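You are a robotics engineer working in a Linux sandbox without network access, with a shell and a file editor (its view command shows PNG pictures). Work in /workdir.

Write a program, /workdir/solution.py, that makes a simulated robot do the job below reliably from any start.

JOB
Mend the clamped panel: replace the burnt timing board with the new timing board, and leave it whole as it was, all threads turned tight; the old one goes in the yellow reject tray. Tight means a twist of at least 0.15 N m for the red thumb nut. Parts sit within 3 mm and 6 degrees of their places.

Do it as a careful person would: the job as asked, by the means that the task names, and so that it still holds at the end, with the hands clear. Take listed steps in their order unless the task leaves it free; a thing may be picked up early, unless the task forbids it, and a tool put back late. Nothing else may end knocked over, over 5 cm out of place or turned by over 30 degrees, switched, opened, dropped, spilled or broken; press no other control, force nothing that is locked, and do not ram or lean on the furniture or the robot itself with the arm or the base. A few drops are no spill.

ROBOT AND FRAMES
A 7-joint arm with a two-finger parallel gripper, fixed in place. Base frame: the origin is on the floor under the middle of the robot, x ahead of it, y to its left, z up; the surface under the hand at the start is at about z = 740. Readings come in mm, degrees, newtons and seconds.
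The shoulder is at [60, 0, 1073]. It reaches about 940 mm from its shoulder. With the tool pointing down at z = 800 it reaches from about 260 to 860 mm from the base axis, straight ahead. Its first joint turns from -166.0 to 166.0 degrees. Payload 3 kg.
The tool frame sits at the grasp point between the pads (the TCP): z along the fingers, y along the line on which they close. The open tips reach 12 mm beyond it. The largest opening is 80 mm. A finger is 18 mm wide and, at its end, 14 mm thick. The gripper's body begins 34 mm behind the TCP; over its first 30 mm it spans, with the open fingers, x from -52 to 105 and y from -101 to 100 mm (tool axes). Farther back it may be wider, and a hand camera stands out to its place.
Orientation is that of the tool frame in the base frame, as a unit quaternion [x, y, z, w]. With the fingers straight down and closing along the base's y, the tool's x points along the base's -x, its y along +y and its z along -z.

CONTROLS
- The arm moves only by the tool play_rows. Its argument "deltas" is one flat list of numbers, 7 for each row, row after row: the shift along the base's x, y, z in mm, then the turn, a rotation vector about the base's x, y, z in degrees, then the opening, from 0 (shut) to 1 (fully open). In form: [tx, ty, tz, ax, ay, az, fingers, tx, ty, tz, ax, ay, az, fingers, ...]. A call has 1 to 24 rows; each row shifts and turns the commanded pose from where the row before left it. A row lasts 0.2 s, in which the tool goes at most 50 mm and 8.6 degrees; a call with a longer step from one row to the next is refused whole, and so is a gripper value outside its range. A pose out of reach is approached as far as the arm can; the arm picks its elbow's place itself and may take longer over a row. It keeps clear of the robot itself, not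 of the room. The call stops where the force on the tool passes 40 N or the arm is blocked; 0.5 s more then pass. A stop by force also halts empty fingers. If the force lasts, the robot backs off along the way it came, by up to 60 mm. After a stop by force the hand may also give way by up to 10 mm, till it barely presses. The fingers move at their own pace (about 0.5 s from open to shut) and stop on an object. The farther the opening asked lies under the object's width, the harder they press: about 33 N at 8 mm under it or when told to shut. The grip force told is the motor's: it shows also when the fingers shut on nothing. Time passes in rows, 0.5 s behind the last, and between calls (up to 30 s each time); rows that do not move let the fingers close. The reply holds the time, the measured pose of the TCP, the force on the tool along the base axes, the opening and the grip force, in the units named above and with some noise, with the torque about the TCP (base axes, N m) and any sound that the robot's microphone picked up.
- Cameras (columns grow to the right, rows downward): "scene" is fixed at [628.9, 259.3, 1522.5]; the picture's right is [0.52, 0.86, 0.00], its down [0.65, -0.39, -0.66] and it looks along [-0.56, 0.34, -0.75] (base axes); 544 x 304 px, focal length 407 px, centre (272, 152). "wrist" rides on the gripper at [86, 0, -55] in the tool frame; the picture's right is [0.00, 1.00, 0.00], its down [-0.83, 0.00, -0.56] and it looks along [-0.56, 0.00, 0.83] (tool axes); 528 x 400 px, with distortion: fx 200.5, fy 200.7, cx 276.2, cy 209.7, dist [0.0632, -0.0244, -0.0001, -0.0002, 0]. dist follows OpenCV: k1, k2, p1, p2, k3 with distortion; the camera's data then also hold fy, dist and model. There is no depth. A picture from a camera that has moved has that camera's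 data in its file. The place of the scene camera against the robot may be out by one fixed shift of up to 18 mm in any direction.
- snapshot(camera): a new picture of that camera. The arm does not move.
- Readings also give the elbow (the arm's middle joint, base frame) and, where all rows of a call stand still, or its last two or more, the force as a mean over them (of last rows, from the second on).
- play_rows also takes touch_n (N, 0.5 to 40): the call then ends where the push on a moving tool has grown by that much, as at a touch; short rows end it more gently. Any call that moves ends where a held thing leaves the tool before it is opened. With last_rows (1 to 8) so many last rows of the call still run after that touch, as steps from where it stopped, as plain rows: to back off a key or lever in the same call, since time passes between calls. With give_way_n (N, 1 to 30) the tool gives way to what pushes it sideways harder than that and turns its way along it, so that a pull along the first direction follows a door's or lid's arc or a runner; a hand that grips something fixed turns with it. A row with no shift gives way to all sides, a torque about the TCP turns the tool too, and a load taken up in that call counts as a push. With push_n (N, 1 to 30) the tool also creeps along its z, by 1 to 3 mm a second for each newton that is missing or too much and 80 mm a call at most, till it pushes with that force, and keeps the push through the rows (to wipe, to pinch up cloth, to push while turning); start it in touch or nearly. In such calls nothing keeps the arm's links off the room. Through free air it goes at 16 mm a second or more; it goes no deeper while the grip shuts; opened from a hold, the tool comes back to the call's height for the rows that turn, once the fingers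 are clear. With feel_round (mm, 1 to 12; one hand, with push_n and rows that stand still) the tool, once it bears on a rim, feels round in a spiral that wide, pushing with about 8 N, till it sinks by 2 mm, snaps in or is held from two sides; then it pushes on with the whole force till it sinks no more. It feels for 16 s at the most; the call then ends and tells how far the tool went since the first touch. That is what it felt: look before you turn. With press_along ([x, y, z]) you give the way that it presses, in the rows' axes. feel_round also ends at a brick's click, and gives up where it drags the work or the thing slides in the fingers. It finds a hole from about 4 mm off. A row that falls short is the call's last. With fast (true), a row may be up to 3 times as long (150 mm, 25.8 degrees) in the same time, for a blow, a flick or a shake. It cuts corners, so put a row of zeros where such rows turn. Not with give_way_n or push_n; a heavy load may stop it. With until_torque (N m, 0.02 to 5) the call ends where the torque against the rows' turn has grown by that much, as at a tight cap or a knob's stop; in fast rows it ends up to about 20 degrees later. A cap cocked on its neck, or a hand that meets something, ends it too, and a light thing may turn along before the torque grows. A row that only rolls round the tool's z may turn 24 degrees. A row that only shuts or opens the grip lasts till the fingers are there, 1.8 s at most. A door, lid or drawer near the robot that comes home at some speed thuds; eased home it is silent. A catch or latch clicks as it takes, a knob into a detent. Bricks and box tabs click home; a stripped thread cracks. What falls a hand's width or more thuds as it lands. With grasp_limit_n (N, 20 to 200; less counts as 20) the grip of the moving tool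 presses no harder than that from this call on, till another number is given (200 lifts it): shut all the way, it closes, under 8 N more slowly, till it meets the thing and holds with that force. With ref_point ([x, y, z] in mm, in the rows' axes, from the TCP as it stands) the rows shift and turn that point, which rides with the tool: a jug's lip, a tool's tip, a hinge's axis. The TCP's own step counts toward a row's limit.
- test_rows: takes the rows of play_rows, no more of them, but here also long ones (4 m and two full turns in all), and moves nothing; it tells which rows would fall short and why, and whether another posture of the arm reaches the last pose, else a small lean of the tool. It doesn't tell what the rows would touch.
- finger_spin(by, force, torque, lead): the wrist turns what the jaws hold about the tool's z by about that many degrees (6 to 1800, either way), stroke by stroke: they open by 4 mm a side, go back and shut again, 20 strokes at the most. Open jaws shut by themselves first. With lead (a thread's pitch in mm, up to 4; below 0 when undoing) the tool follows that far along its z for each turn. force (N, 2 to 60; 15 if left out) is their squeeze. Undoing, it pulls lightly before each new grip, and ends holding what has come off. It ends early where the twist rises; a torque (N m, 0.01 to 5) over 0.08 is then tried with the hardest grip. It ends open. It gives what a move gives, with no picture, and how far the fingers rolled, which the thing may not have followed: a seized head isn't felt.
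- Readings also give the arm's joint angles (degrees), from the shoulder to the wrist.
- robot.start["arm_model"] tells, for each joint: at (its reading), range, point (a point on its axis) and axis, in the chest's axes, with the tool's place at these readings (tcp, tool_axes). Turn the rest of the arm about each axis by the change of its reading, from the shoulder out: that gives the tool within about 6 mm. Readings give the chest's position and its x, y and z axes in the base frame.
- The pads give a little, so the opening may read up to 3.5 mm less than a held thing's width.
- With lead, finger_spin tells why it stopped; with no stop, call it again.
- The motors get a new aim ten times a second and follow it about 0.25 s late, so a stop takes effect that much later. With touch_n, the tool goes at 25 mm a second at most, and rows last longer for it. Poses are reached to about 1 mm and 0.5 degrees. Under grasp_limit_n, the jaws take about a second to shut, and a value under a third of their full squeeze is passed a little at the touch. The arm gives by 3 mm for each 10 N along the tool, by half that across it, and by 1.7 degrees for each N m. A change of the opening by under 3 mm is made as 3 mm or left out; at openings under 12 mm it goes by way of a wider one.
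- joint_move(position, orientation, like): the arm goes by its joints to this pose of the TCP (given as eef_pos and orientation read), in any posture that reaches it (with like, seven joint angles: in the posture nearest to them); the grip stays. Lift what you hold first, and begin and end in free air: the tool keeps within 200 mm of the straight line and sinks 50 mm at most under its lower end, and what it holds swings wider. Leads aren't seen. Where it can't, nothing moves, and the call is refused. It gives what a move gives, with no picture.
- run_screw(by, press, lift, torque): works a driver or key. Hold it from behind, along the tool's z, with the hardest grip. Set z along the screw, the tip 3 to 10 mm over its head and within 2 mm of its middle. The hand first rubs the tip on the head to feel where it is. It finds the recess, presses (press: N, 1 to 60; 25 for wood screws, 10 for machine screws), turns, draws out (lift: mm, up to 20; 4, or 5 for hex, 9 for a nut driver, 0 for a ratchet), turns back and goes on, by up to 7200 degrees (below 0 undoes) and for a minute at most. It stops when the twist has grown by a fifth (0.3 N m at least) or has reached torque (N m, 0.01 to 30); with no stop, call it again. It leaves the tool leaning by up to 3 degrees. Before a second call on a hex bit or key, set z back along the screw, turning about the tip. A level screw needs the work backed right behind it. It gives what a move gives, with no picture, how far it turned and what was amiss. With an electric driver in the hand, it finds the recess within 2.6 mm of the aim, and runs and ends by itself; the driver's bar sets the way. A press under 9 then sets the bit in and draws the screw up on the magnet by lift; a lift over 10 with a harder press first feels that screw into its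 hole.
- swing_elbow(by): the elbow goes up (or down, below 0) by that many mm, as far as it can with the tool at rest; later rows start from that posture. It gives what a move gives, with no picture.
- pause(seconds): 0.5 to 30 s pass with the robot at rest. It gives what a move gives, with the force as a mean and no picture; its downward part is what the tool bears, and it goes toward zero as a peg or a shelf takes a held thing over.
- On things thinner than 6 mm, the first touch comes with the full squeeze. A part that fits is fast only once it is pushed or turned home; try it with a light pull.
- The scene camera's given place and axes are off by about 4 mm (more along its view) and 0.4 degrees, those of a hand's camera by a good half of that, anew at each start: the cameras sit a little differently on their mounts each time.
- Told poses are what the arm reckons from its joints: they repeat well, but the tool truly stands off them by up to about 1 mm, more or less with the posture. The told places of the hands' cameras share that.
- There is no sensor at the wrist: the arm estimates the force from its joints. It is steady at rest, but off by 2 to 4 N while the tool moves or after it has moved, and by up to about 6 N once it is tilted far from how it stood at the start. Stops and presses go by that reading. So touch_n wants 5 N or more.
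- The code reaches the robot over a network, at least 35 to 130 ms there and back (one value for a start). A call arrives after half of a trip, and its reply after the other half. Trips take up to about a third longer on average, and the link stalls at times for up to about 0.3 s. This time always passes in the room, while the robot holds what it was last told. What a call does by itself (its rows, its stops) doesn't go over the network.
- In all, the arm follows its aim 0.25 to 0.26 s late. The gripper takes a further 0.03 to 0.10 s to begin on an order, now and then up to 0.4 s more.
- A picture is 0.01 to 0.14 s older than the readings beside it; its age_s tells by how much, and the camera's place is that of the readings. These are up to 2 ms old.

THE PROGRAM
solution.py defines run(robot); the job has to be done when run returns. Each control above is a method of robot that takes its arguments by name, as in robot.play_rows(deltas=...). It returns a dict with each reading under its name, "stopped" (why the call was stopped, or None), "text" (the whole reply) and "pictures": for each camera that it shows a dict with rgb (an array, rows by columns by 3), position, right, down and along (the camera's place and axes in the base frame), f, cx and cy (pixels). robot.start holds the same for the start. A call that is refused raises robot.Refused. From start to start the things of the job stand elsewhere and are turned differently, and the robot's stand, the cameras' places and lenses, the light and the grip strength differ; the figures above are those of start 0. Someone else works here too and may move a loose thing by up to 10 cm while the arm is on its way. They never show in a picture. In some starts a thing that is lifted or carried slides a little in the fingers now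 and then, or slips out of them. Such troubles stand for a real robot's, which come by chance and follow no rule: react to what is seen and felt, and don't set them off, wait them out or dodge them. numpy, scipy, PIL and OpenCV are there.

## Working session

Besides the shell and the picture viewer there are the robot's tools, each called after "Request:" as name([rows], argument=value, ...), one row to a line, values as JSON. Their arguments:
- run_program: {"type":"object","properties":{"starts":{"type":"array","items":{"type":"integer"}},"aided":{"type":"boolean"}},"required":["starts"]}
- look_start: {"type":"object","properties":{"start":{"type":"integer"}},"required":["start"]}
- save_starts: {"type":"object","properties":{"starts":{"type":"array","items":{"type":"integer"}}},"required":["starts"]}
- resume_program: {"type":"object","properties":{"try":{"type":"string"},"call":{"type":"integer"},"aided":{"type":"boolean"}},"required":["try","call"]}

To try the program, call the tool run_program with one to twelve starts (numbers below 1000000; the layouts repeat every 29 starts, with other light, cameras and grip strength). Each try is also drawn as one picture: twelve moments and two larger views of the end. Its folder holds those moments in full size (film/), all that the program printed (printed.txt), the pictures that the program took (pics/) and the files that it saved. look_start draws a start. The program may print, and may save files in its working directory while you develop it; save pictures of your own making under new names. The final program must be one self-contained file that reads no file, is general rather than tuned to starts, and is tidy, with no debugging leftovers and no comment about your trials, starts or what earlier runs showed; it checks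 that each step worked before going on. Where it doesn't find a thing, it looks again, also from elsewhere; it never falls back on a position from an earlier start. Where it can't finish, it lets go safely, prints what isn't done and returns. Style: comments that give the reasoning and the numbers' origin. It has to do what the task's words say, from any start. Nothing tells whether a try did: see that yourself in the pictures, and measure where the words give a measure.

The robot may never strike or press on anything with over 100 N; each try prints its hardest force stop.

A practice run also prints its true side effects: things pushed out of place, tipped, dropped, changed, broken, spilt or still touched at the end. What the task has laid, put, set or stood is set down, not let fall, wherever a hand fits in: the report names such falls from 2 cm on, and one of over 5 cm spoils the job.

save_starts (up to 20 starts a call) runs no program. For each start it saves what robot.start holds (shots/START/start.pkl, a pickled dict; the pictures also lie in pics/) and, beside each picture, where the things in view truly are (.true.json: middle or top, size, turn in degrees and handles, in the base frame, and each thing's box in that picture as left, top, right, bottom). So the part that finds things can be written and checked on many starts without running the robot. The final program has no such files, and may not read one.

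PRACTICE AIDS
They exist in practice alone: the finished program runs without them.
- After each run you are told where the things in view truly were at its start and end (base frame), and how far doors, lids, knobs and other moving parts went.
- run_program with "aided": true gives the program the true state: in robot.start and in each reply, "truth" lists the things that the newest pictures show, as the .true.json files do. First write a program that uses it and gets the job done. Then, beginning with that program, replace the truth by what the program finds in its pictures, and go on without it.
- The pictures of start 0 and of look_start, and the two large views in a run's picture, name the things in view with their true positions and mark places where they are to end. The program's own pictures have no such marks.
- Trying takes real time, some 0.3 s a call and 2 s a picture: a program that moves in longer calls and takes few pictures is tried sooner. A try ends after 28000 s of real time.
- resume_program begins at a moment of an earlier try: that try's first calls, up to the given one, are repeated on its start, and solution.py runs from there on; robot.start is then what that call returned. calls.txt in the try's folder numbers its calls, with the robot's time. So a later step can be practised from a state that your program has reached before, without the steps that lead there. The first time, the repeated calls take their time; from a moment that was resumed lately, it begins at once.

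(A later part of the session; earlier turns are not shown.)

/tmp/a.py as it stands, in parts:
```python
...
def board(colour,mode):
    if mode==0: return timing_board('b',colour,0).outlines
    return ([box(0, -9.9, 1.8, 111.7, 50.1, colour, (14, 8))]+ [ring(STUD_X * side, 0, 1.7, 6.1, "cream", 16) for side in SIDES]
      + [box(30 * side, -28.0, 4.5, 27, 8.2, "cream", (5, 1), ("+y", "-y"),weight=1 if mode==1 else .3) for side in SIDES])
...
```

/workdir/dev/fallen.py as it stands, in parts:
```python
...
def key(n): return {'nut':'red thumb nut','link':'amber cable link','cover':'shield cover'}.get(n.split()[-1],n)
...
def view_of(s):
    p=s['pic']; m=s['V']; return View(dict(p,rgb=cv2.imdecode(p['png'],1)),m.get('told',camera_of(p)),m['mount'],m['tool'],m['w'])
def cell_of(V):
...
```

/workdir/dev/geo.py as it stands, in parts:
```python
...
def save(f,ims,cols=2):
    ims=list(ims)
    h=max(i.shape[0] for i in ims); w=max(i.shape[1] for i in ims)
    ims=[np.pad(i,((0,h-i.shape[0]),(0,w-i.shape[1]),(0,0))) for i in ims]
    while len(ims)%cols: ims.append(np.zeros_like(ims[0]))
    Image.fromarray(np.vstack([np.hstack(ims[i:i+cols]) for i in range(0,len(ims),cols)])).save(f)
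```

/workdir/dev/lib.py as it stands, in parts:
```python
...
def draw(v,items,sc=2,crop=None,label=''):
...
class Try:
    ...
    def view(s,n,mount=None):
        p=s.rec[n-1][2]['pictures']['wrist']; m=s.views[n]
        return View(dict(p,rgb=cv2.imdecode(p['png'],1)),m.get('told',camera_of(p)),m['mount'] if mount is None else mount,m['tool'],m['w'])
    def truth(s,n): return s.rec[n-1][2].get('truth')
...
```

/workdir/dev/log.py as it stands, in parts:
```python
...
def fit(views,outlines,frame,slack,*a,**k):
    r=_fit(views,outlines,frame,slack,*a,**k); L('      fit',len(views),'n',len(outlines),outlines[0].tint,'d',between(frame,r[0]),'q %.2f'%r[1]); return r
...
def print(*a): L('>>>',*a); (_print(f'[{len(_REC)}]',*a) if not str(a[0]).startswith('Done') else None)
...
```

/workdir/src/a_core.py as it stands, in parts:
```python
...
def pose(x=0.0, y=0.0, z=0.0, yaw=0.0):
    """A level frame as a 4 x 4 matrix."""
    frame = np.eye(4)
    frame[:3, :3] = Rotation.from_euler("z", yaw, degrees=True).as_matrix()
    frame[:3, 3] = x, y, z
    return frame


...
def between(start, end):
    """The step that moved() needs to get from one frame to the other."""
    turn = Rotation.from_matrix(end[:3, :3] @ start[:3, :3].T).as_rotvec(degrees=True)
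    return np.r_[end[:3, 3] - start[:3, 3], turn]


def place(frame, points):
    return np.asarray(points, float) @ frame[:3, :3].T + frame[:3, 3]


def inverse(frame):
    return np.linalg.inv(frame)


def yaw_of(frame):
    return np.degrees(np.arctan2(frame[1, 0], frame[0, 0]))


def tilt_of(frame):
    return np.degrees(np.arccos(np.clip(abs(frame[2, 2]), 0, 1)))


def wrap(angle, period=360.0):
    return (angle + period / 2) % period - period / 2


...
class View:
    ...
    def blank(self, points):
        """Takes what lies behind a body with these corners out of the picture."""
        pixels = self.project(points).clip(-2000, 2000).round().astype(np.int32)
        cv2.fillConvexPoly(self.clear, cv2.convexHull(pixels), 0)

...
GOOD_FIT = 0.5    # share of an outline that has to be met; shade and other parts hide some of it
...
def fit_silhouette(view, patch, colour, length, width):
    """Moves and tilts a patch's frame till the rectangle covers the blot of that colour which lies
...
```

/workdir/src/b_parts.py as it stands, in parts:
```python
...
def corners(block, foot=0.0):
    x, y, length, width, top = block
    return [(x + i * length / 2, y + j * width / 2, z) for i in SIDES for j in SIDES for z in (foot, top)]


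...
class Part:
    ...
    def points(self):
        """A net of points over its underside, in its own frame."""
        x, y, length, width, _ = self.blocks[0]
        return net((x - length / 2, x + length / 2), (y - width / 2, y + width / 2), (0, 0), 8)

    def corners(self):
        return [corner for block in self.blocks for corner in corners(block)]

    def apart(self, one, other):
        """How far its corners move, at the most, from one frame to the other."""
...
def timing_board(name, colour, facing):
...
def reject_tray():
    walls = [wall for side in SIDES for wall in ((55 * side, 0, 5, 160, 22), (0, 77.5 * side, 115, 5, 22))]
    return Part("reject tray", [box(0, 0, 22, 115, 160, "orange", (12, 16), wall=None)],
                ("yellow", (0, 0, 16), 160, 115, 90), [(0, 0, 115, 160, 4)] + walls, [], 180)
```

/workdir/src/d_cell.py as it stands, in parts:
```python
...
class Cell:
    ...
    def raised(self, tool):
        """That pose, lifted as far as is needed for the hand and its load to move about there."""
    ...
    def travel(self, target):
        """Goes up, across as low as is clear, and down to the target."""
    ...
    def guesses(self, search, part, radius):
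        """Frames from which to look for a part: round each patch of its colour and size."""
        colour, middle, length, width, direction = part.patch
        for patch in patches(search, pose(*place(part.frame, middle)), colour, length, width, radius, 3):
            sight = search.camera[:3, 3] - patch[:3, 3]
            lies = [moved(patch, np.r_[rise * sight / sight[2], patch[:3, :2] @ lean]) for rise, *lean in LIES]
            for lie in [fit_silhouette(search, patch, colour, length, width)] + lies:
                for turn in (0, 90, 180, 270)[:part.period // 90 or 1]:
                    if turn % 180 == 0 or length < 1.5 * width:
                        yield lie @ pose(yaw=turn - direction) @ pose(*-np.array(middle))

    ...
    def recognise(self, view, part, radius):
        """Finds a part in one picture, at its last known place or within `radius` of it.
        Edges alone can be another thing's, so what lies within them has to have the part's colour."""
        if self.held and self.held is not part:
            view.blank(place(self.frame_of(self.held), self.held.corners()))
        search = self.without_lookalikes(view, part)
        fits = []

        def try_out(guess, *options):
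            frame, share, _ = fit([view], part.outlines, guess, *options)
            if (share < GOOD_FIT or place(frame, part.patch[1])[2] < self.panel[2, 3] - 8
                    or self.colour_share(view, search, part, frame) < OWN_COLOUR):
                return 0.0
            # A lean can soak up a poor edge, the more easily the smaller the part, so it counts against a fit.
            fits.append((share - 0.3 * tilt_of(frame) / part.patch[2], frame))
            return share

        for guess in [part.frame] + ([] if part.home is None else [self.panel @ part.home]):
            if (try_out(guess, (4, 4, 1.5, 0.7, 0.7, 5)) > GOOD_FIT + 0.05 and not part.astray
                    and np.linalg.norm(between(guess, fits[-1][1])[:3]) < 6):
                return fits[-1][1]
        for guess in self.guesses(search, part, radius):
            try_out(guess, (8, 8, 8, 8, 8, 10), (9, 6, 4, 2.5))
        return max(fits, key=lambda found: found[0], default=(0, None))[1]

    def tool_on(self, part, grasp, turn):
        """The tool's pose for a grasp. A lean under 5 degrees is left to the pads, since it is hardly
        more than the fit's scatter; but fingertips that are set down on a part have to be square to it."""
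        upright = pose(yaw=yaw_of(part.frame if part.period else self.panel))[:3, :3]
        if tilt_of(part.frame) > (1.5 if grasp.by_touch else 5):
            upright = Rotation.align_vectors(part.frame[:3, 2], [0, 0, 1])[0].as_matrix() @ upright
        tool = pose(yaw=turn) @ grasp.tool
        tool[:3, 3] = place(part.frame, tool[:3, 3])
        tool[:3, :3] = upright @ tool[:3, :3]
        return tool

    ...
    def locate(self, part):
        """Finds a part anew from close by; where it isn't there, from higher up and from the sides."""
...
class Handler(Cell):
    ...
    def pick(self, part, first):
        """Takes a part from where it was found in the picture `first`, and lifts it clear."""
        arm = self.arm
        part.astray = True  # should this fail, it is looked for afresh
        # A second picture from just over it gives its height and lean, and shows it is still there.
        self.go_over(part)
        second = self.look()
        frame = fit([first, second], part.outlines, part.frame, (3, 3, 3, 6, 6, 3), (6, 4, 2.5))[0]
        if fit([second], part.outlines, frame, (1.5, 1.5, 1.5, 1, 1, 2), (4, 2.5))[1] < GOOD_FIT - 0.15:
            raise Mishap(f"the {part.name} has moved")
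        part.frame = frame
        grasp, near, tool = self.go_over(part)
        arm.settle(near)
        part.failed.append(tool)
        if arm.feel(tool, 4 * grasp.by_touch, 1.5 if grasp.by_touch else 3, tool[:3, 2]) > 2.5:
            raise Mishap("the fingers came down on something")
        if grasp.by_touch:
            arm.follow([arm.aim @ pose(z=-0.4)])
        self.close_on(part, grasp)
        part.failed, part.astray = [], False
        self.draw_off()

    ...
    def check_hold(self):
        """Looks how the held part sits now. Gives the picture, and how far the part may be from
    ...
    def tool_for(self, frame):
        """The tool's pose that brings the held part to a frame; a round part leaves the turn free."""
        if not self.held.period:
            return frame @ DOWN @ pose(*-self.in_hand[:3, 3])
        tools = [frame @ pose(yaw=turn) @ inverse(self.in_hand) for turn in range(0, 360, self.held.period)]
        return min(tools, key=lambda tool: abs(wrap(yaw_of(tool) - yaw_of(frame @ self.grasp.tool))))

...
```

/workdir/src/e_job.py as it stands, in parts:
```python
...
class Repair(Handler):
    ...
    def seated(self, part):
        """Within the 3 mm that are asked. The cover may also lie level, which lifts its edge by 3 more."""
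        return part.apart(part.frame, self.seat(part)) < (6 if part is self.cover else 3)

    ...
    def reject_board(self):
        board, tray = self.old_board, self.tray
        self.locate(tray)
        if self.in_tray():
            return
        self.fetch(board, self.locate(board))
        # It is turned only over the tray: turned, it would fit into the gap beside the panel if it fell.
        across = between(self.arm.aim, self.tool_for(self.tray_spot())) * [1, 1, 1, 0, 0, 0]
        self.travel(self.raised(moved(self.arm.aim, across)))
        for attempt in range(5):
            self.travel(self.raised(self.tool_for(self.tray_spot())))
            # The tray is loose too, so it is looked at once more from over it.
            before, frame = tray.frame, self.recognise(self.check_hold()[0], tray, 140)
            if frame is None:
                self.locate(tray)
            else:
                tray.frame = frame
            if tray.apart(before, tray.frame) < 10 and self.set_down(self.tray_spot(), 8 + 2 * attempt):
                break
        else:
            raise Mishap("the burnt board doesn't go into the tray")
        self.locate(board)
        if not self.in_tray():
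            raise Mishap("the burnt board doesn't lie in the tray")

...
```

```bash
cd /workdir && grep -h "holds .* board g [0-9]  \?tilt\|holds new timing board g 0" runs/0[23][4578]_*/log.txt | grep -o " w [0-9.]*" | sort | uniq -c | awk '{printf "%s×%s ",$3,$1}'; echo; grep -h "holds" runs/038_start101/log.txt | cut -c1-70; cat > dev/f7.py <<'E'
exec(open('/workdir/dev/lib.py').read())
b=reject_tray(); ims=[]
for a in sys.argv[2:]:
    r,n=a.split(':'); t=Try(sys.argv[1]+'_start'+r); n=[k for k in t.views if k>=int(n)][0]
    F=t.views[n]['parts']['reject tray']; v=t.view(n); B=t.views[n]['parts']['burnt timing board']
    v.blank(place(B,timing_board('b','green',0).corners()))
    ims.append(draw(v,[(b.outlines,F)],1,None,f'{r} {n} %.2f'%fit([v],b.outlines,F,(4,4,1.5,.7,.7,5))[1]))
save('pics/m.png',ims,3)
E
python dev/f7.py 038 91:250 91:252 91:260 95:255 95:257 95:259
```

```text
47.7×1 48.6×5 48.7×14 48.8×35 48.9×2 49.0×33 
[94 146s] holds right thumb nut g 0  tilt 0 w 25.1 in [ 0.  -0.1 15.5]
[169 268s] holds left thumb nut g 0  tilt 0 w 24.8 in [ 0.   0.1 15.5]
[184 288s] holds shield cover g 0  tilt 0 w 29.7 in [-12.   -0.1  30.5
[199 310s] holds right cable link g 0  tilt 0 w 30.4 in [-1.  -0.1 15.
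[215 334s] holds left cable link g 0  tilt 0 w 30.1 in [-0.3  0.5 15.5
[231 358s] holds burnt timing board g 1 touch tilt 2 w 30.9 in [-27.8 
[248 395s] holds burnt timing board g 0  tilt 13 w 47.7 in [ -0.1 -10.
```

View /workdir/pics/m.png

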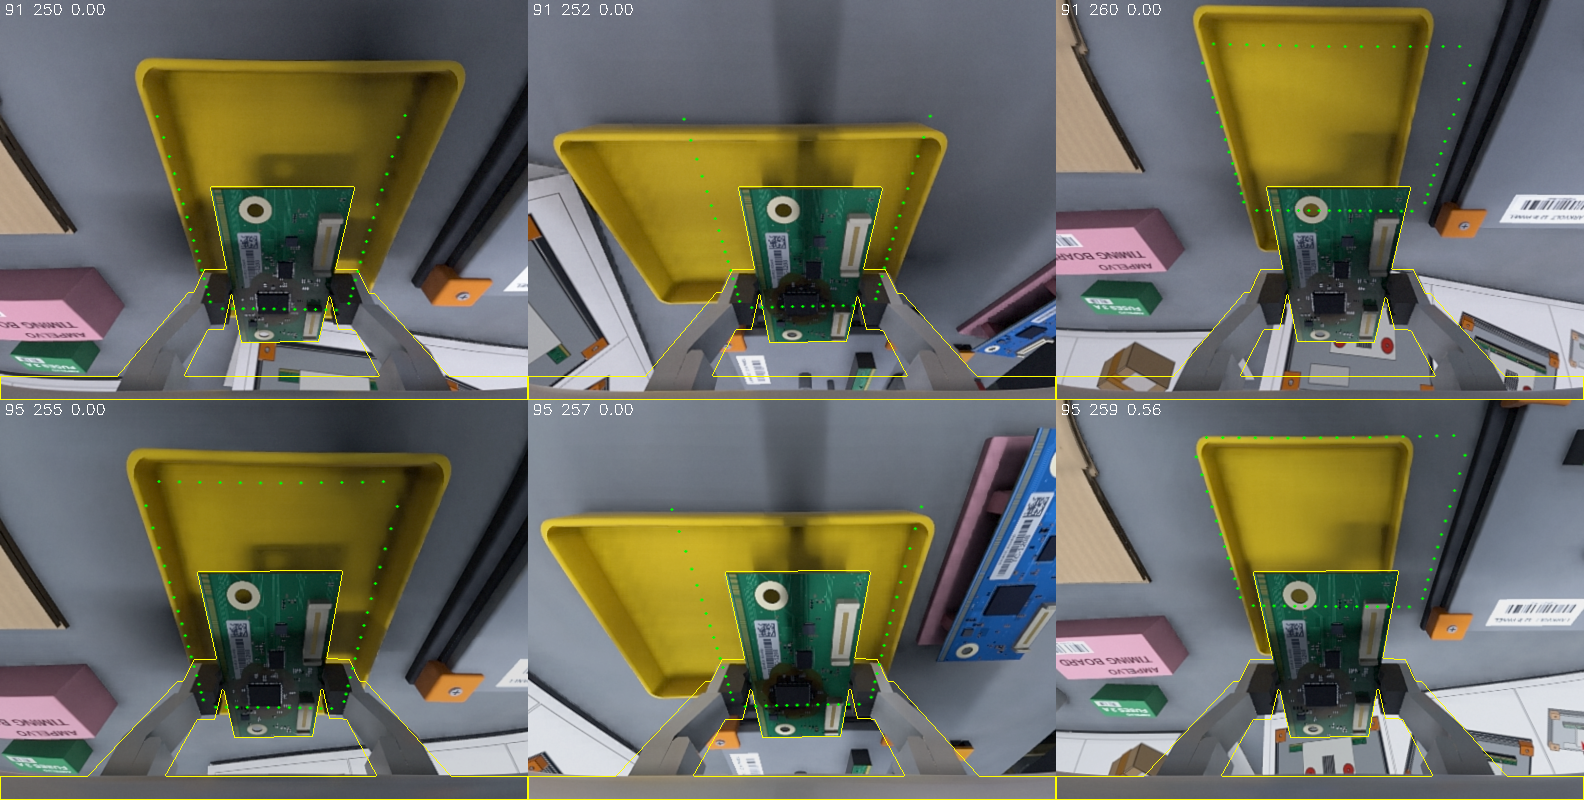

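```bash
cd /workdir && grep -h "located reject" runs/038_start91/log.txt runs/038_start95/log.txt | head -4 | cut -c1-130; python - <<'E'
p='src/d_cell.py'; s=open(p).read()
s=s.replace('''            for lie in [fit_silhouette(search, patch, colour, length, width)] + lies:
''','''            for lie in [fit_silhouette(search, patch, colour, length, width)] + lies if part.grasps else [patch]:
''')
s=s.replace('''            if (share < GOOD_FIT or place(frame, part.patch[1])[2] < self.panel[2, 3] - 8
''','''            if (share < GOOD_FIT or place(frame, part.points())[:, 2].mean() < self.panel[2, 3] - 8
''')
s=s.replace('''        for guess in self.guesses(search, part, radius):
            try_out(guess, (8, 8, 8, 8, 8, 10), (9, 6, 4, 2.5))
''','''        # What is never taken up can't have fallen: it stands level on the bench.
        slack = (8, 8, 8, 8, 8, 10) if part.grasps else (8, 8, 0.5, 0.2, 0.2, 10)
        for guess in self.guesses(search, part, radius):
            try_out(guess, slack, (9, 6, 4, 2.5) if part.grasps else (16, 9, 6, 4, 2.5))
''')
open(p,'w').write(s)
p='src/e_job.py'; s=open(p).read()
s=s.replace('''        # It is turned only over the tray: turned, it would fit into the gap beside the panel if it fell.
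''','''        # It leaves the studs' tips by the shortest way, to the front, and is turned only over the tray:
        # lengthwise it would fit into the gap beside the panel.
        if self.seated(board):
            self.travel(self.raised(self.tool_for(self.panel @ pose(0, -50) @ board.home)))
''')
open(p,'w').write(s)
E
cat > dev/f8.py <<'E'
__name__='x'
exec(open('/workdir/dev/fallen.py').read())
import re
# tray search from a displaced prior, in all views in which the tray was looked at
rng=np.random.default_rng(0); out=[]
for d in sorted(glob.glob('/workdir/runs/038_*/log.txt'))[::2]+['/workdir/runs/038_start91/log.txt','/workdir/runs/038_start95/log.txt']:
    t=Try(d.split('/')[-2]); ns=[int(m[1]) for m in re.finditer(r'\[(\d+) \d+s\] (located reject|hold check burnt)',open(d).read())][:6]
    for n in ns:
        V=t.views[n]; T=[x for x in t.truth(n) if 'reject tray' in x['name'] and 'centre' in x and x['size'][2]>15]
        if not T: continue
        c=cell_of(V); v=t.view(n)
        if V['held']:
            c.held=c.old_board; c.in_hand=inverse(V['tool'])@V['parts']['burnt timing board']
            class A: tool=V['tool']
            c.arm=A
        true=pose(*T[0]['centre'][:2],c.panel[2,3],T[0]['yaw'])
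        for disp in (0,1):
            c.tray.frame=true@pose(*rng.uniform(-50,50,2),0,rng.uniform(-20,20)) if disp else true
            F=c.recognise(v,c.tray,140); out.append((bool(V['held']),disp,None if F is None else round(c.tray.apart(F,true))))
for h in (False,True):
    for disp in (0,1): print('held',h,'displaced',disp,[o[2] for o in out if o[:2]==(h,disp)])
E
python dev/f8.py
```

```text
[218 358s] located reject tray [245.07  29.87 -15.07   1.07   3.07] | est-true [  4.82   9.48 -15.54] true yaw 0.0 tilt 0
[237 393s] located reject tray [245.37  31.69 -15.86   0.71   2.61] | est-true [  5.16  11.41 -16.33] true yaw 0.0 tilt 0
[264 436s] located reject tray [239.86  20.16  -0.01  -0.09   0.66] | est-true [-0.59  0.28 -0.45] true yaw 0.0 tilt 0
[275 464s] located reject tray [239.7   19.71  -0.07  -0.05   0.38] | est-true [-0.68 -0.15 -0.5 ] true yaw 0.0 tilt 0
held False displaced 0 [2, 1, 1, 1, 2, 2, 1, 1, 1, 1, 1, 1, 1]
held False displaced 1 [2, 1, 1, 1, 2, 2, 1, 1, 1, 1, 1, 1, 1]
held True displaced 0 [3, 0, None, None, None, 2, 2, 1, 1, 1, None, None, None, 1, 1, 1, 2, 1, 1, 1, 1]
held True displaced 1 [23, 6, None, None, None, 25, 4, 4, 3, 6, None, None, None, None, 163, None, 1, None, None, 1, 162]
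```

```bash
cd /workdir && python - <<'E'
p='src/e_job.py'; s=open(p).read()
old=s[s.index("            before, frame = tray.frame, self.recognise("):s.index("            if tray.apart(before, tray.frame) < 10")]
s=s.replace(old,'''            before = tray.frame
            if self.recognise(self.check_hold()[0], tray, 0) is None:
                tray.astray = True
                self.locate(tray)
''')
open(p,'w').write(s)
E
cat > dev/f9.py <<'E'
__name__='x'
exec(open('/workdir/dev/fallen.py').read())
import re,collections
# normal 'located' views, searched from a displaced prior; and the discover views
jobs=[]
for d in sorted(glob.glob('/workdir/runs/028_*/log.txt')):
    name=d.split('/')[-2]; t=Try(name)
    L=[(int(m[1]),m[2]) for m in re.finditer(r'\[(\d+) \d+s\] located (.*?) \[',open(d).read())]
    disc=[n for n,V in t.views.items() if V['parts']['shield cover'] is not None and V['parts']['burnt timing board'] is not None and V['parts']['reject tray'] is None]
    L+=[(disc[0],'new timing board'),(disc[-1],'reject tray')]
    for n,part in L:
        V=t.views[n]; T=[x for x in t.truth(n) or [] if key(part) in x['name'] and 'centre' in x and ('tray' not in part or x['size'][2]>15)]
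        if T: jobs.append(dict(run=name,n=n,part=part,pic=t.rec[n-1][2]['pictures']['wrist'],V=V,T=T,disc=n in disc))
def two(s):
    rng=np.random.default_rng(s['n']); c=cell_of(s['V']); p=[p for p in c.parts if p.name==s['part']][0]
    if s['disc']: p.frame=c.panel@pose(170,-80,18*(p is c.new_board)); x=s['T'][0]
    else:
        x=min(s['T'],key=lambda x:np.linalg.norm(p.frame[:3,3]-x['centre'])); p.frame=p.frame@pose(*rng.uniform(-45,45,2),0,rng.uniform(-20,20))
    F=c.recognise(view_of(s),p,280 if s['disc'] else 120)
    if F is None: return None
    return np.linalg.norm(place(F,(p.blocks[0][0],p.blocks[0][1],p.top/2))-x['centre']),tilt_of(F)-x['tilt'],wrap(yaw_of(F)-x['yaw'],p.period) if p.period else 0
from multiprocessing import Pool
R=Pool(2).map(two,jobs); G=collections.defaultdict(list)
for s,r in zip(jobs,R):
    k=s['part'].split()[-1]+('/'+s['part'][:3] if 'board' in s['part'] else '')+(' disc' if s['disc'] else '')
    if r is None or r[0]>4 or abs(r[1])>8 or abs(r[2])>4: print(s['run'],s['n'],k,r and np.round(r,1))
    else: G[k].append(r)
for k,v in G.items(): print(k,len(v),'median',np.median(np.abs(v),0),'max',np.max(np.abs(v),0))
E
OMP_NUM_THREADS=1 python dev/f9.py
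```

```text
Traceback (most recent call last):
  File "/workdir/dev/f9.py", line 23, in <module>
    R=Pool(2).map(two,jobs); G=collections.defaultdict(list)
_pickle.PicklingError: Can't pickle <function two at 0x7f7499d97740>: import of module 'x' failed
```

```bash
cd /workdir && sed -i "s/^import re,collections/import re,collections; __name__='__main__'/" dev/f9.py && OMP_NUM_THREADS=1 python dev/f9.py
```

```text
028_start11 24 board/new disc [4.2 2.2 0.4]
028_start16 323 nut [ 3.2 12.5  0. ]
028_start30 394 nut [1.3 9.5 0. ]
028_start39 298 link [8.9 0.4 0.6]
028_start42 264 link [ 80.6   0.7 -19.9]
028_start42 327 nut [ 2.4 10.2  0. ]
cover 38 median [1.12 0.89 0.22] max [1.96 2.42 0.79]
link 72 median [0.98 0.17 0.19] max [2.4  1.81 1.19]
tray 13 median [1.08 0.03 0.06] max [1.69 0.06 0.62]
board/bur 24 median [1.14 0.45 0.18] max [1.99 0.82 0.95]
board/new 26 median [0.86 0.69 0.2 ] max [1.66 1.5  0.84]
nut 21 median [1.79 1.12 0.  ] max [3.43 6.97 0.  ]
tray disc 12 median [1.41 0.01 0.19] max [2.8  0.01 0.57]
board/new disc 11 median [1.22 0.92 0.22] max [3.55 2.28 0.85]
```

```bash
cd /workdir && cat > dev/f10.py <<'E'
__name__='x'
exec(open('/workdir/dev/fallen.py').read())
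import re,collections; __name__='__main__'
jobs=[]
for d in sorted(glob.glob('/workdir/runs/028_*/log.txt'))+sorted(glob.glob('/workdir/runs/034_*/log.txt')):
    name=d.split('/')[-2]; t=Try(name); last=None
    for m in re.finditer(r'\[(\d+) \d+s\] (located|holds) (.*?) (\[|g )',open(d).read()):
        n=int(m[1])
        if m[2]=='located': last=(n,m[3])
        elif last and last[1]==m[3] and ('nut' in m[3] or 'link' in m[3]):
            ns=t.between(last[0],n)
            if len(ns)!=3: continue
            S=[dict(pic=t.rec[k-1][2]['pictures']['wrist'],V=t.views[k]) for k in ns[:2]]
            F=t.views[ns[1]]['parts'][m[3]]
            T=[x for x in t.truth(ns[1]) or [] if key(m[3]) in x['name'] and 'centre' in x]
            if T: jobs.append(dict(run=name,n=ns[0],part=m[3],S=S,F=F,x=min(T,key=lambda x:np.linalg.norm(F[:3,3]-x['centre']))))
def two(s):
    rng=np.random.default_rng(s['n']); c=cell_of(s['S'][0]['V']); p=[p for p in c.parts if p.name==s['part']][0]; x=s['x']
    a,b=[view_of(q) for q in s['S']]; out=[]
    for disp in (0,1):
        p.frame=s['F']@pose(*rng.uniform(-25,25,2),0,rng.uniform(-20,20)) if disp else s['F']; p.astray=bool(disp)
        F=c.recognise(a,p,120)
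        if F is None: out+=[99,99]; continue
        F=fit([a,b],p.outlines,F,(3,3,3,6,6,3),(6,4,2.5))[0]
        out+=[np.linalg.norm(place(F,(0,0,p.top/2))-x['centre']),tilt_of(F)-x['tilt']]
    return out
from multiprocessing import Pool
R=Pool(2).map(two,jobs); G=collections.defaultdict(list)
for s,r in zip(jobs,R):
    if max(r[0],r[2])>3 or max(abs(r[1]),abs(r[3]))>5: print(s['run'],s['n'],s['part'],np.round(r,1))
    else: G[s['part'].split()[-1]].append(r)
for k,v in G.items(): print(k,len(v),'median',np.median(np.abs(v),0),'max',np.max(np.abs(v),0))
E
OMP_NUM_THREADS=1 python dev/f10.py
```

```text
028_start38 190 right cable link [0.8 5.  0.7 3.7]
028_start42 264 left cable link [ 1.3  0.7 81.1  0.6]
034_start58 364 left cable link [ 1.4  0.9 70.9  1.2]
034_start58 430 left thumb nut [1.2 1.2 2.5 8.5]
034_start60 386 left thumb nut [1.9 5.9 1.3 3.3]
034_start61 371 right cable link [109.2   9.2 123.1  11. ]
034_start61 388 right cable link [109.4   8.9 122.9  10.8]
034_start61 405 right cable link [124.1  10.4 123.   10.3]
034_start61 420 right cable link [109.    8.8 107.9   9.3]
034_start61 438 right cable link [99 99 99 99]
034_start61 454 right cable link [99 99 99 99]
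link 70 median [0.92 2.58 0.93 2.56] max [2.45 4.71 2.55 4.96]
nut 35 median [0.96 1.5  1.01 1.65] max [2.07 3.81 2.24 4.65]
```

```bash
cd /workdir && python - <<'E'
p='src/d_cell.py'; s=open(p).read()
s=s.replace('''        """The tool's pose for a grasp. A lean under 5 degrees is left to the pads, since it is hardly
        more than the fit's scatter; but fingertips that are set down on a part have to be square to it."""
''','''        """The tool's pose for a grasp. A lean within the fit's scatter is left to the pads, but
        fingertips that are set down on a part have to be square to it."""
''')
s=s.replace("(1.5 if grasp.by_touch else 5):","(1.5 if grasp.by_touch else 10 if part.small else 5):")
s=s.replace("(3, 3, 3, 6, 6, 3), (6, 4, 2.5))[0]","(3, 3, 3, 4, 4, 3), (6, 4, 2.5))[0]")
open(p,'w').write(s)
p='src/a_core.py'; s=open(p).read()
s='''"""Mends the clamped panel: swaps its burnt timing board for the new one.

The thumb nuts, the shield cover and the two cable links come off and wait on the bench; the burnt
board goes into the reject tray; then all is built up again round the new board. Each part is found
in the hand camera's pictures just before it is taken, by fitting its known outline to the edges.
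Lengths are in mm, angles in degrees, forces in N.
"""
'''+s
open(p,'w').write(s)
E
dev/mk.sh final; wc -l solution.py; awk 'length>120' solution.py | wc -l
```

```text
1512 solution.py
0
```

Request:
run_program(starts=[104,105,106,119,121,123])

```text
start 104: the program ran to its end; ended at 837 s after 508 calls; force stops 1, the hardest at 40 N; side effects: none; picture: runs/039_start104/film.png
truly, at the start (base frame, mm): new timing board middle [247.0, 529.0, 761.0], turned 24.0 degrees; shield cover middle [30.0, 641.0, 789.0], turned 0.0 degrees; amber cable link middle [0.0, 623.0, 780.0], turned 0.0 degrees; amber cable link middle [60.0, 623.0, 780.0], turned 0.0 degrees; red thumb nut middle [-17.0, 663.0, 797.0], turned 0.0 degrees; red thumb nut middle [77.0, 663.0, 797.0], turned 0.0 degrees; yellow reject tray top [270.0, 683.0, 744.0], turned 180.0 degrees; clear lens middle [-188.0, 718.0, 755.0], turned 180.0 degrees; clear lens middle [-232.0, 718.0, 755.0], turned 180.0 degrees
truly, at the end (base frame, mm): shield cover middle [30.0, 641.0, 789.0], turned 0.0 degrees; amber cable link middle [0.0, 623.0, 780.0], turned 0.0 degrees; amber cable link middle [60.0, 623.0, 780.0], turned 0.0 degrees; red thumb nut middle [-17.0, 663.0, 797.0], turned 13.0 degrees; red thumb nut middle [77.0, 663.0, 797.0], turned 44.0 degrees; burnt timing board middle [269.0, 685.0, 747.0], turned 89.0 degrees; yellow reject tray top [270.0, 683.0, 744.0], turned 180.0 degrees; timing board leaflet middle [118.0, 914.0, 873.0], turned 5.0 degrees; yellow reject tray middle [270.0, 683.0, 751.0], turned 0.0 degrees; board rest middle [247.0, 529.0, 749.0], turned 24.0 degrees; clear lens middle [-188.0, 718.0, 755.0], turned 180.0 degrees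; clear lens middle [-188.0, 763.0, 755.0], turned 180.0 degrees; push rivet middle [-188.0, 808.0, 751.0], turned 180.0 degrees; clear lens middle [-232.0, 718.0, 755.0], turned 180.0 degrees; corner guide middle [-188.0, 853.0, 760.0], turned 0.0 degrees; clear lens middle [-232.0, 763.0, 755.0], turned 180.0 degrees
truly, parts that move: small brown carton left bottom flap turns from 90 (shut) to 0 (open) degrees: 0 at the start, 0 to 0 on the way, 0 at the end; small brown carton left wall turns from 90 (shut) to 0 (open) degrees: 2 at the start, 2 to 2 on the way, 2 at the end; small brown carton left top flap turns from 90 (shut) to 0 (open) degrees: 0 at the start, 0 to 0 on the way, 0 at the end; small brown carton front top flap turns from 90 (shut) to 0 (open) degrees: 0 at the start, 0 to 0 on the way, 0 at the end; small brown carton front bottom flap turns from 90 (shut) to 0 (open) degrees: 0 at the start, 0 to 0 on the way, 0 at the end
Done: find the panel and the parts
Done: take off the right thumb nut
Done: take off the left thumb nut
Done: take off the shield cover
Done: take off the right cable link
Done: take off the left cable link
Done: lay the burnt board in the reject tray
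Done: fit the new timing board
Done: plug in the left cable link
Done: plug in the right cable link
Done: put the shield cover on
Done: tighten the left thumb nut
Done: tighten the right thumb nut

start 105: the program ran to its end; ended at 777 s after 455 calls; force stops 0; side effects: none; picture: runs/039_start105/film.png
truly, at the start (base frame, mm): new timing board middle [626.0, 285.0, 761.0], turned -56.0 degrees; shield cover middle [510.0, 538.0, 789.0], turned -45.0 degrees; amber cable link middle [476.0, 547.0, 780.0], turned -45.0 degrees; amber cable link middle [518.0, 504.0, 780.0], turned -45.0 degrees; red thumb nut middle [492.0, 587.0, 797.0], turned -45.0 degrees; red thumb nut middle [559.0, 520.0, 797.0], turned -45.0 degrees; yellow reject tray top [709.0, 398.0, 744.0], turned 135.0 degrees; board rest middle [626.0, 285.0, 749.0], turned -56.0 degrees
truly, at the end (base frame, mm): shield cover middle [510.0, 538.0, 789.0], turned -45.0 degrees; amber cable link middle [476.0, 547.0, 780.0], turned -45.0 degrees; amber cable link middle [518.0, 504.0, 780.0], turned -45.0 degrees; red thumb nut middle [492.0, 587.0, 797.0], turned 11.0 degrees; red thumb nut middle [559.0, 520.0, 797.0], turned 1.0 degrees; burnt timing board middle [708.0, 398.0, 747.0], turned 45.0 degrees; yellow reject tray top [709.0, 398.0, 744.0], turned 135.0 degrees; yellow reject tray middle [709.0, 398.0, 751.0], turned -45.0 degrees; timing board leaflet middle [800.0, 627.0, 873.0], turned -51.0 degrees; board rest middle [626.0, 285.0, 749.0], turned -56.0 degrees; clear lens middle [410.0, 747.0, 755.0], turned 135.0 degrees; clear lens middle [442.0, 779.0, 755.0], turned 135.0 degrees; push rivet middle [474.0, 810.0, 751.0], turned 135.0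 degrees; clear lens middle [379.0, 778.0, 755.0], turned 135.0 degrees; corner guide middle [506.0, 842.0, 760.0], turned -45.0 degrees; clear lens middle [411.0, 810.0, 755.0], turned 135.0 degrees
truly, parts that move: small brown carton left bottom flap turns from 90 (shut) to 0 (open) degrees: 0 at the start, 0 to 0 on the way, 0 at the end; small brown carton left wall turns from 90 (shut) to 0 (open) degrees: 2 at the start, 2 to 2 on the way, 2 at the end; small brown carton left top flap turns from 90 (shut) to 0 (open) degrees: 0 at the start, 0 to 0 on the way, 0 at the end; small brown carton front bottom flap turns from 90 (shut) to 0 (open) degrees: 0 at the start, 0 to 0 on the way, 0 at the end; small brown carton front top flap turns from 90 (shut) to 0 (open) degrees: 0 at the start, 0 to 0 on the way, 0 at the end
Done: find the panel and the parts
Done: take off the right thumb nut
Done: take off the left thumb nut
Done: take off the shield cover
Done: take off the right cable link
Done: take off the left cable link
Done: lay the burnt board in the reject tray
Done: fit the new timing board
Done: plug in the left cable link
Done: plug in the right cable link
Done: put the shield cover on
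Done: tighten the left thumb nut
Done: tighten the right thumb nut

start 106: the program ran to its end; ended at 787 s after 478 calls; force stops 1, the hardest at 40 N; side effects: none; picture: runs/039_start106/film.png
truly, at the start (base frame, mm): new timing board middle [426.0, 457.0, 761.0], turned -6.0 degrees; shield cover middle [180.0, 591.0, 789.0], turned 0.0 degrees; amber cable link middle [150.0, 573.0, 780.0], turned 0.0 degrees; amber cable link middle [210.0, 573.0, 780.0], turned 0.0 degrees; red thumb nut middle [133.0, 613.0, 797.0], turned 0.0 degrees; red thumb nut middle [227.0, 613.0, 797.0], turned 0.0 degrees; yellow reject tray top [420.0, 633.0, 744.0], turned 180.0 degrees; clear lens middle [-38.0, 668.0, 755.0], turned 180.0 degrees; board rest middle [426.0, 457.0, 749.0], turned -6.0 degrees; clear lens middle [-82.0, 668.0, 755.0], turned 180.0 degrees; clear lens middle [-38.0, 713.0, 755.0], turned 180.0 degrees; yellow reject tray middle [420.0, 633.0, 751.0], turned 0.0 degrees
truly, at the end (base frame, mm): shield cover middle [181.0, 591.0, 789.0], turned 0.0 degrees; amber cable link middle [150.0, 573.0, 780.0], turned 0.0 degrees; amber cable link middle [210.0, 573.0, 780.0], turned 0.0 degrees; red thumb nut middle [133.0, 613.0, 797.0], turned 57.0 degrees; red thumb nut middle [227.0, 613.0, 797.0], turned 59.0 degrees; burnt timing board middle [420.0, 631.0, 747.0], turned 90.0 degrees; yellow reject tray top [420.0, 633.0, 744.0], turned 180.0 degrees; yellow reject tray middle [420.0, 633.0, 751.0], turned 0.0 degrees; timing board leaflet middle [265.0, 898.0, 873.0], turned 7.0 degrees; board rest middle [426.0, 457.0, 749.0], turned -6.0 degrees; clear lens middle [-38.0, 668.0, 755.0], turned 180.0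 degrees; clear lens middle [-38.0, 713.0, 755.0], turned 180.0 degrees; push rivet middle [-38.0, 758.0, 751.0], turned 180.0 degrees; clear lens middle [-82.0, 668.0, 755.0], turned 180.0 degrees; corner guide middle [-38.0, 803.0, 760.0], turned 0.0 degrees; clear lens middle [-82.0, 713.0, 755.0], turned 180.0 degrees
truly, parts that move: small brown carton left bottom flap turns from 90 (shut) to 0 (open) degrees: 0 at the start, 0 to 0 on the way, 0 at the end; small brown carton left wall turns from 90 (shut) to 0 (open) degrees: 2 at the start, 2 to 2 on the way, 2 at the end; small brown carton left top flap turns from 90 (shut) to 0 (open) degrees: 0 at the start, 0 to 0 on the way, 0 at the end; small brown carton front top flap turns from 90 (shut) to 0 (open) degrees: 0 at the start, 0 to 0 on the way, 0 at the end; small brown carton front bottom flap turns from 90 (shut) to 0 (open) degrees: 0 at the start, 0 to 0 on the way, 0 at the end
Done: find the panel and the parts
Done: take off the right thumb nut
Done: take off the left thumb nut
Done: take off the shield cover
Done: take off the right cable link
Done: take off the left cable link
Done: lay the burnt board in the reject tray
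Done: fit the new timing board
Done: plug in the left cable link
Done: plug in the right cable link
Done: put the shield cover on
Done: tighten the left thumb nut
Done: tighten the right thumb nut

start 119: the program ran to its end; ended at 818 s after 495 calls; force stops 0; side effects: none; picture: runs/039_start119/film.png
truly, at the start (base frame, mm): new timing board middle [364.0, 433.0, 761.0], turned 0.0 degrees; shield cover middle [180.0, 591.0, 789.0], turned 0.0 degrees; red thumb nut middle [133.0, 613.0, 797.0], turned 0.0 degrees; red thumb nut middle [227.0, 613.0, 797.0], turned 0.0 degrees; yellow reject tray top [420.0, 633.0, 744.0], turned 180.0 degrees; board rest middle [364.0, 433.0, 749.0], turned 0.0 degrees; clear lens middle [-38.0, 668.0, 755.0], turned 180.0 degrees; yellow reject tray middle [420.0, 633.0, 751.0], turned 0.0 degrees; clear lens middle [-82.0, 668.0, 755.0], turned 180.0 degrees; clear lens middle [-38.0, 713.0, 755.0], turned 180.0 degrees
truly, at the end (base frame, mm): shield cover middle [180.0, 592.0, 789.0], turned 0.0 degrees; red thumb nut middle [133.0, 613.0, 797.0], turned 45.0 degrees; red thumb nut middle [227.0, 613.0, 797.0], turned 54.0 degrees; burnt timing board middle [420.0, 633.0, 747.0], turned 90.0 degrees; yellow reject tray top [420.0, 633.0, 744.0], turned 180.0 degrees; yellow reject tray middle [420.0, 633.0, 751.0], turned 0.0 degrees; timing board leaflet middle [325.0, 877.0, 873.0], turned -3.0 degrees; board rest middle [364.0, 433.0, 749.0], turned 0.0 degrees; clear lens middle [-38.0, 668.0, 755.0], turned 180.0 degrees; clear lens middle [-38.0, 713.0, 755.0], turned 180.0 degrees; clear lens middle [-82.0, 668.0, 755.0], turned 180.0 degrees; corner guide middle [-38.0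, 803.0, 760.0], turned 0.0 degrees; clear lens middle [-82.0, 713.0, 755.0], turned 180.0 degrees; push rivet middle [-82.0, 758.0, 751.0], turned 180.0 degrees; pink parts mat middle [-82.0, 758.0, 745.0], turned 0.0 degrees; corner guide middle [-38.0, 848.0, 760.0], turned 0.0 degrees
truly, parts that move: small brown carton left bottom flap turns from 90 (shut) to 0 (open) degrees: 0 at the start, 0 to 0 on the way, 0 at the end; small brown carton left wall turns from 90 (shut) to 0 (open) degrees: 2 at the start, 2 to 2 on the way, 2 at the end; small brown carton left top flap turns from 90 (shut) to 0 (open) degrees: 0 at the start, 0 to 0 on the way, 0 at the end; small brown carton front bottom flap turns from 90 (shut) to 0 (open) degrees: 0 at the start, 0 to 0 on the way, 0 at the end; small brown carton front top flap turns from 90 (shut) to 0 (open) degrees: 0 at the start, 0 to 0 on the way, 0 at the end
Done: find the panel and the parts
Done: take off the right thumb nut
Done: take off the left thumb nut
Done: take off the shield cover
Done: take off the right cable link
Done: take off the left cable link
Done: lay the burnt board in the reject tray
Done: fit the new timing board
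Done: plug in the left cable link
Done: plug in the right cable link
While trying to put the shield cover on: it slipped out of the fingers.
Done: put the shield cover on
Done: tighten the left thumb nut
Done: tighten the right thumb nut

start 121: the program ran to its end; ended at 738 s after 467 calls; force stops 0; side effects: none; picture: runs/039_start121/film.png
truly, at the start (base frame, mm): new timing board middle [361.0, 222.0, 761.0], turned -41.0 degrees; shield cover middle [404.0, 432.0, 789.0], turned -45.0 degrees; red thumb nut middle [386.0, 481.0, 797.0], turned -45.0 degrees; red thumb nut middle [453.0, 414.0, 797.0], turned -45.0 degrees; yellow reject tray top [603.0, 292.0, 744.0], turned 135.0 degrees; clear lens middle [273.0, 672.0, 755.0], turned 135.0 degrees; clear lens middle [242.0, 703.0, 755.0], turned 135.0 degrees; clear lens middle [304.0, 641.0, 755.0], turned 135.0 degrees; clear lens middle [305.0, 704.0, 755.0], turned 135.0 degrees; clear lens middle [274.0, 735.0, 755.0], turned 135.0 degrees; clear lens middle [336.0, 672.0, 755.0], turned 135.0 degrees
truly, at the end (base frame, mm): shield cover middle [404.0, 432.0, 789.0], turned -45.0 degrees; red thumb nut middle [386.0, 481.0, 797.0], turned 3.0 degrees; red thumb nut middle [453.0, 414.0, 797.0], turned -1.0 degrees; burnt timing board middle [600.0, 290.0, 747.0], turned 45.0 degrees; yellow reject tray top [603.0, 292.0, 744.0], turned 135.0 degrees; timing board leaflet middle [694.0, 507.0, 873.0], turned -45.0 degrees; yellow reject tray middle [603.0, 292.0, 751.0], turned -45.0 degrees; board rest middle [361.0, 222.0, 749.0], turned -41.0 degrees; clear lens middle [304.0, 641.0, 755.0], turned 135.0 degrees; clear lens middle [336.0, 672.0,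 755.0], turned 135.0 degrees; push rivet middle [368.0, 704.0, 751.0], turned 135.0 degrees; clear lens middle [273.0, 672.0, 755.0], turned 135.0 degrees; corner guide middle [400.0, 736.0, 760.0], turned -45.0 degrees; clear lens middle [305.0, 704.0, 755.0], turned 135.0 degrees; push rivet middle [337.0, 735.0, 751.0], turned 135.0 degrees; pink parts mat middle [337.0, 735.0, 745.0], turned -45.0 degrees
truly, parts that move: small brown carton left top flap turns from 90 (shut) to 0 (open) degrees: 0 at the start, 0 to 0 on the way, 0 at the end; small brown carton left bottom flap turns from 90 (shut) to 0 (open) degrees: 0 at the start, 0 to 0 on the way, 0 at the end; small brown carton left wall turns from 90 (shut) to 0 (open) degrees: 2 at the start, 2 to 2 on the way, 2 at the end; small brown carton front bottom flap turns from 90 (shut) to 0 (open) degrees: 0 at the start, 0 to 0 on the way, 0 at the end; small brown carton front top flap turns from 90 (shut) to 0 (open) degrees: 0 at the start, 0 to 0 on the way, 0 at the end
Done: find the panel and the parts
Done: take off the right thumb nut
Done: take off the left thumb nut
Done: take off the shield cover
Done: take off the right cable link
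Done: take off the left cable link
Done: lay the burnt board in the reject tray
Done: fit the new timing board
Done: plug in the left cable link
Done: plug in the right cable link
Done: put the shield cover on
Done: tighten the left thumb nut
Done: tighten the right thumb nut

start 123: the program ran to its end; ended at 745 s after 464 calls; force stops 0; side effects: none; picture: runs/039_start123/film.png
truly, at the start (base frame, mm): new timing board middle [271.0, 523.0, 761.0], turned 31.0 degrees; shield cover middle [30.0, 641.0, 789.0], turned 0.0 degrees; red thumb nut middle [-17.0, 663.0, 797.0], turned 0.0 degrees; red thumb nut middle [77.0, 663.0, 797.0], turned 0.0 degrees; yellow reject tray top [270.0, 683.0, 744.0], turned -180.0 degrees; board rest middle [271.0, 523.0, 749.0], turned 31.0 degrees; yellow reject tray middle [270.0, 683.0, 751.0], turned 0.0 degrees; small brown carton left bottom flap middle [480.0, 493.0, 748.0], turned to 0.0 degrees (shut 90.0, open 0.0); small brown carton left wall middle [480.0, 573.0, 748.0], turned to 2.0 degrees (shut 90.0, open 0.0); small brown carton front bottom flap middle [515.0, 489.0, 742.0], turned to 0.0 degrees (shut 90.0, open 0.0); small brown carton middle [515.0, 573.0, 742.0], turned 0.0 degrees; small brown carton left top flap middle [480.0, 653.0, 748.0], turned to 0.0 degrees (shut 90.0, open 0.0)
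truly, at the end (base frame, mm): shield cover middle [29.0, 642.0, 789.0], turned 0.0 degrees; red thumb nut middle [-17.0, 663.0, 797.0], turned 34.0 degrees; red thumb nut middle [77.0, 663.0, 797.0], turned 89.0 degrees; burnt timing board middle [269.0, 684.0, 747.0], turned 90.0 degrees; yellow reject tray top [270.0, 683.0, 744.0], turned -180.0 degrees; timing board leaflet middle [173.0, 889.0, 873.0], turned -1.0 degrees; yellow reject tray middle [270.0, 683.0, 751.0], turned 0.0 degrees; board rest middle [271.0, 523.0, 749.0], turned 31.0 degrees; clear lens middle [-188.0, 718.0, 755.0], turned -180.0 degrees; clear lens middle [-188.0, 763.0, 755.0], turned -180.0 degrees; push rivet middle [-188.0, 808.0, 751.0], turned -180.0 degrees; clear lens middle [-232.0, 718.0, 755.0], turned -180.0 degrees; corner guide middle [-188.0, 853.0, 760.0], turned 0.0 degrees; clear lens middle [-232.0, 763.0, 755.0], turned -180.0 degrees; push rivet middle [-232.0, 808.0, 751.0], turned -180.0 degrees; pink parts mat middle [-232.0, 808.0, 745.0], turned 0.0 degrees
truly, parts that move: small brown carton left bottom flap turns from 90 (shut) to 0 (open) degrees: 0 at the start, 0 to 0 on the way, 0 at the end; small brown carton left wall turns from 90 (shut) to 0 (open) degrees: 2 at the start, 2 to 2 on the way, 2 at the end; small brown carton front bottom flap turns from 90 (shut) to 0 (open) degrees: 0 at the start, 0 to 0 on the way, 0 at the end; small brown carton left top flap turns from 90 (shut) to 0 (open) degrees: 0 at the start, 0 to 0 on the way, 0 at the end; small brown carton front top flap turns from 90 (shut) to 0 (open) degrees: 0 at the start, 0 to 0 on the way, 0 at the end
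Done: find the panel and the parts
Done: take off the right thumb nut
Done: take off the left thumb nut
Done: take off the shield cover
Done: take off the right cable link
Done: take off the left cable link
Done: lay the burnt board in the reject tray
Done: fit the new timing board
Done: plug in the left cable link
Done: plug in the right cable link
Done: put the shield cover on
Done: tighten the left thumb nut
Done: tighten the right thumb nut
```

```bash
cd /workdir && ls && wc -l src/*.py solution.py && cat dev/mk.sh && ls tries 2>/dev/null | tail -8
```

```text
dev
old
pics
runs
shots
solution.py
src
start0
   328 src/a_core.py
   157 src/b_parts.py
   189 src/c_arm.py
   490 src/d_cell.py
   348 src/e_job.py
  1512 solution.py
  3024 total
#!/bin/bash
# mk.sh [trydir upto]  -> dev build ; mk.sh final -> clean build
cd /workdir
if [ "$1" = final ]; then cat src/*.py > solution.py; else
cat src/*.py dev/log.py > solution.py
[ -n "$1" ] && echo "REPLAY=('/workdir/runs/$1',$2)" >> solution.py
fi
python -m pyflakes solution.py 2>/dev/null | grep -v redefinition; python -c "import ast;ast.parse(open('/workdir/solution.py').read())"
```

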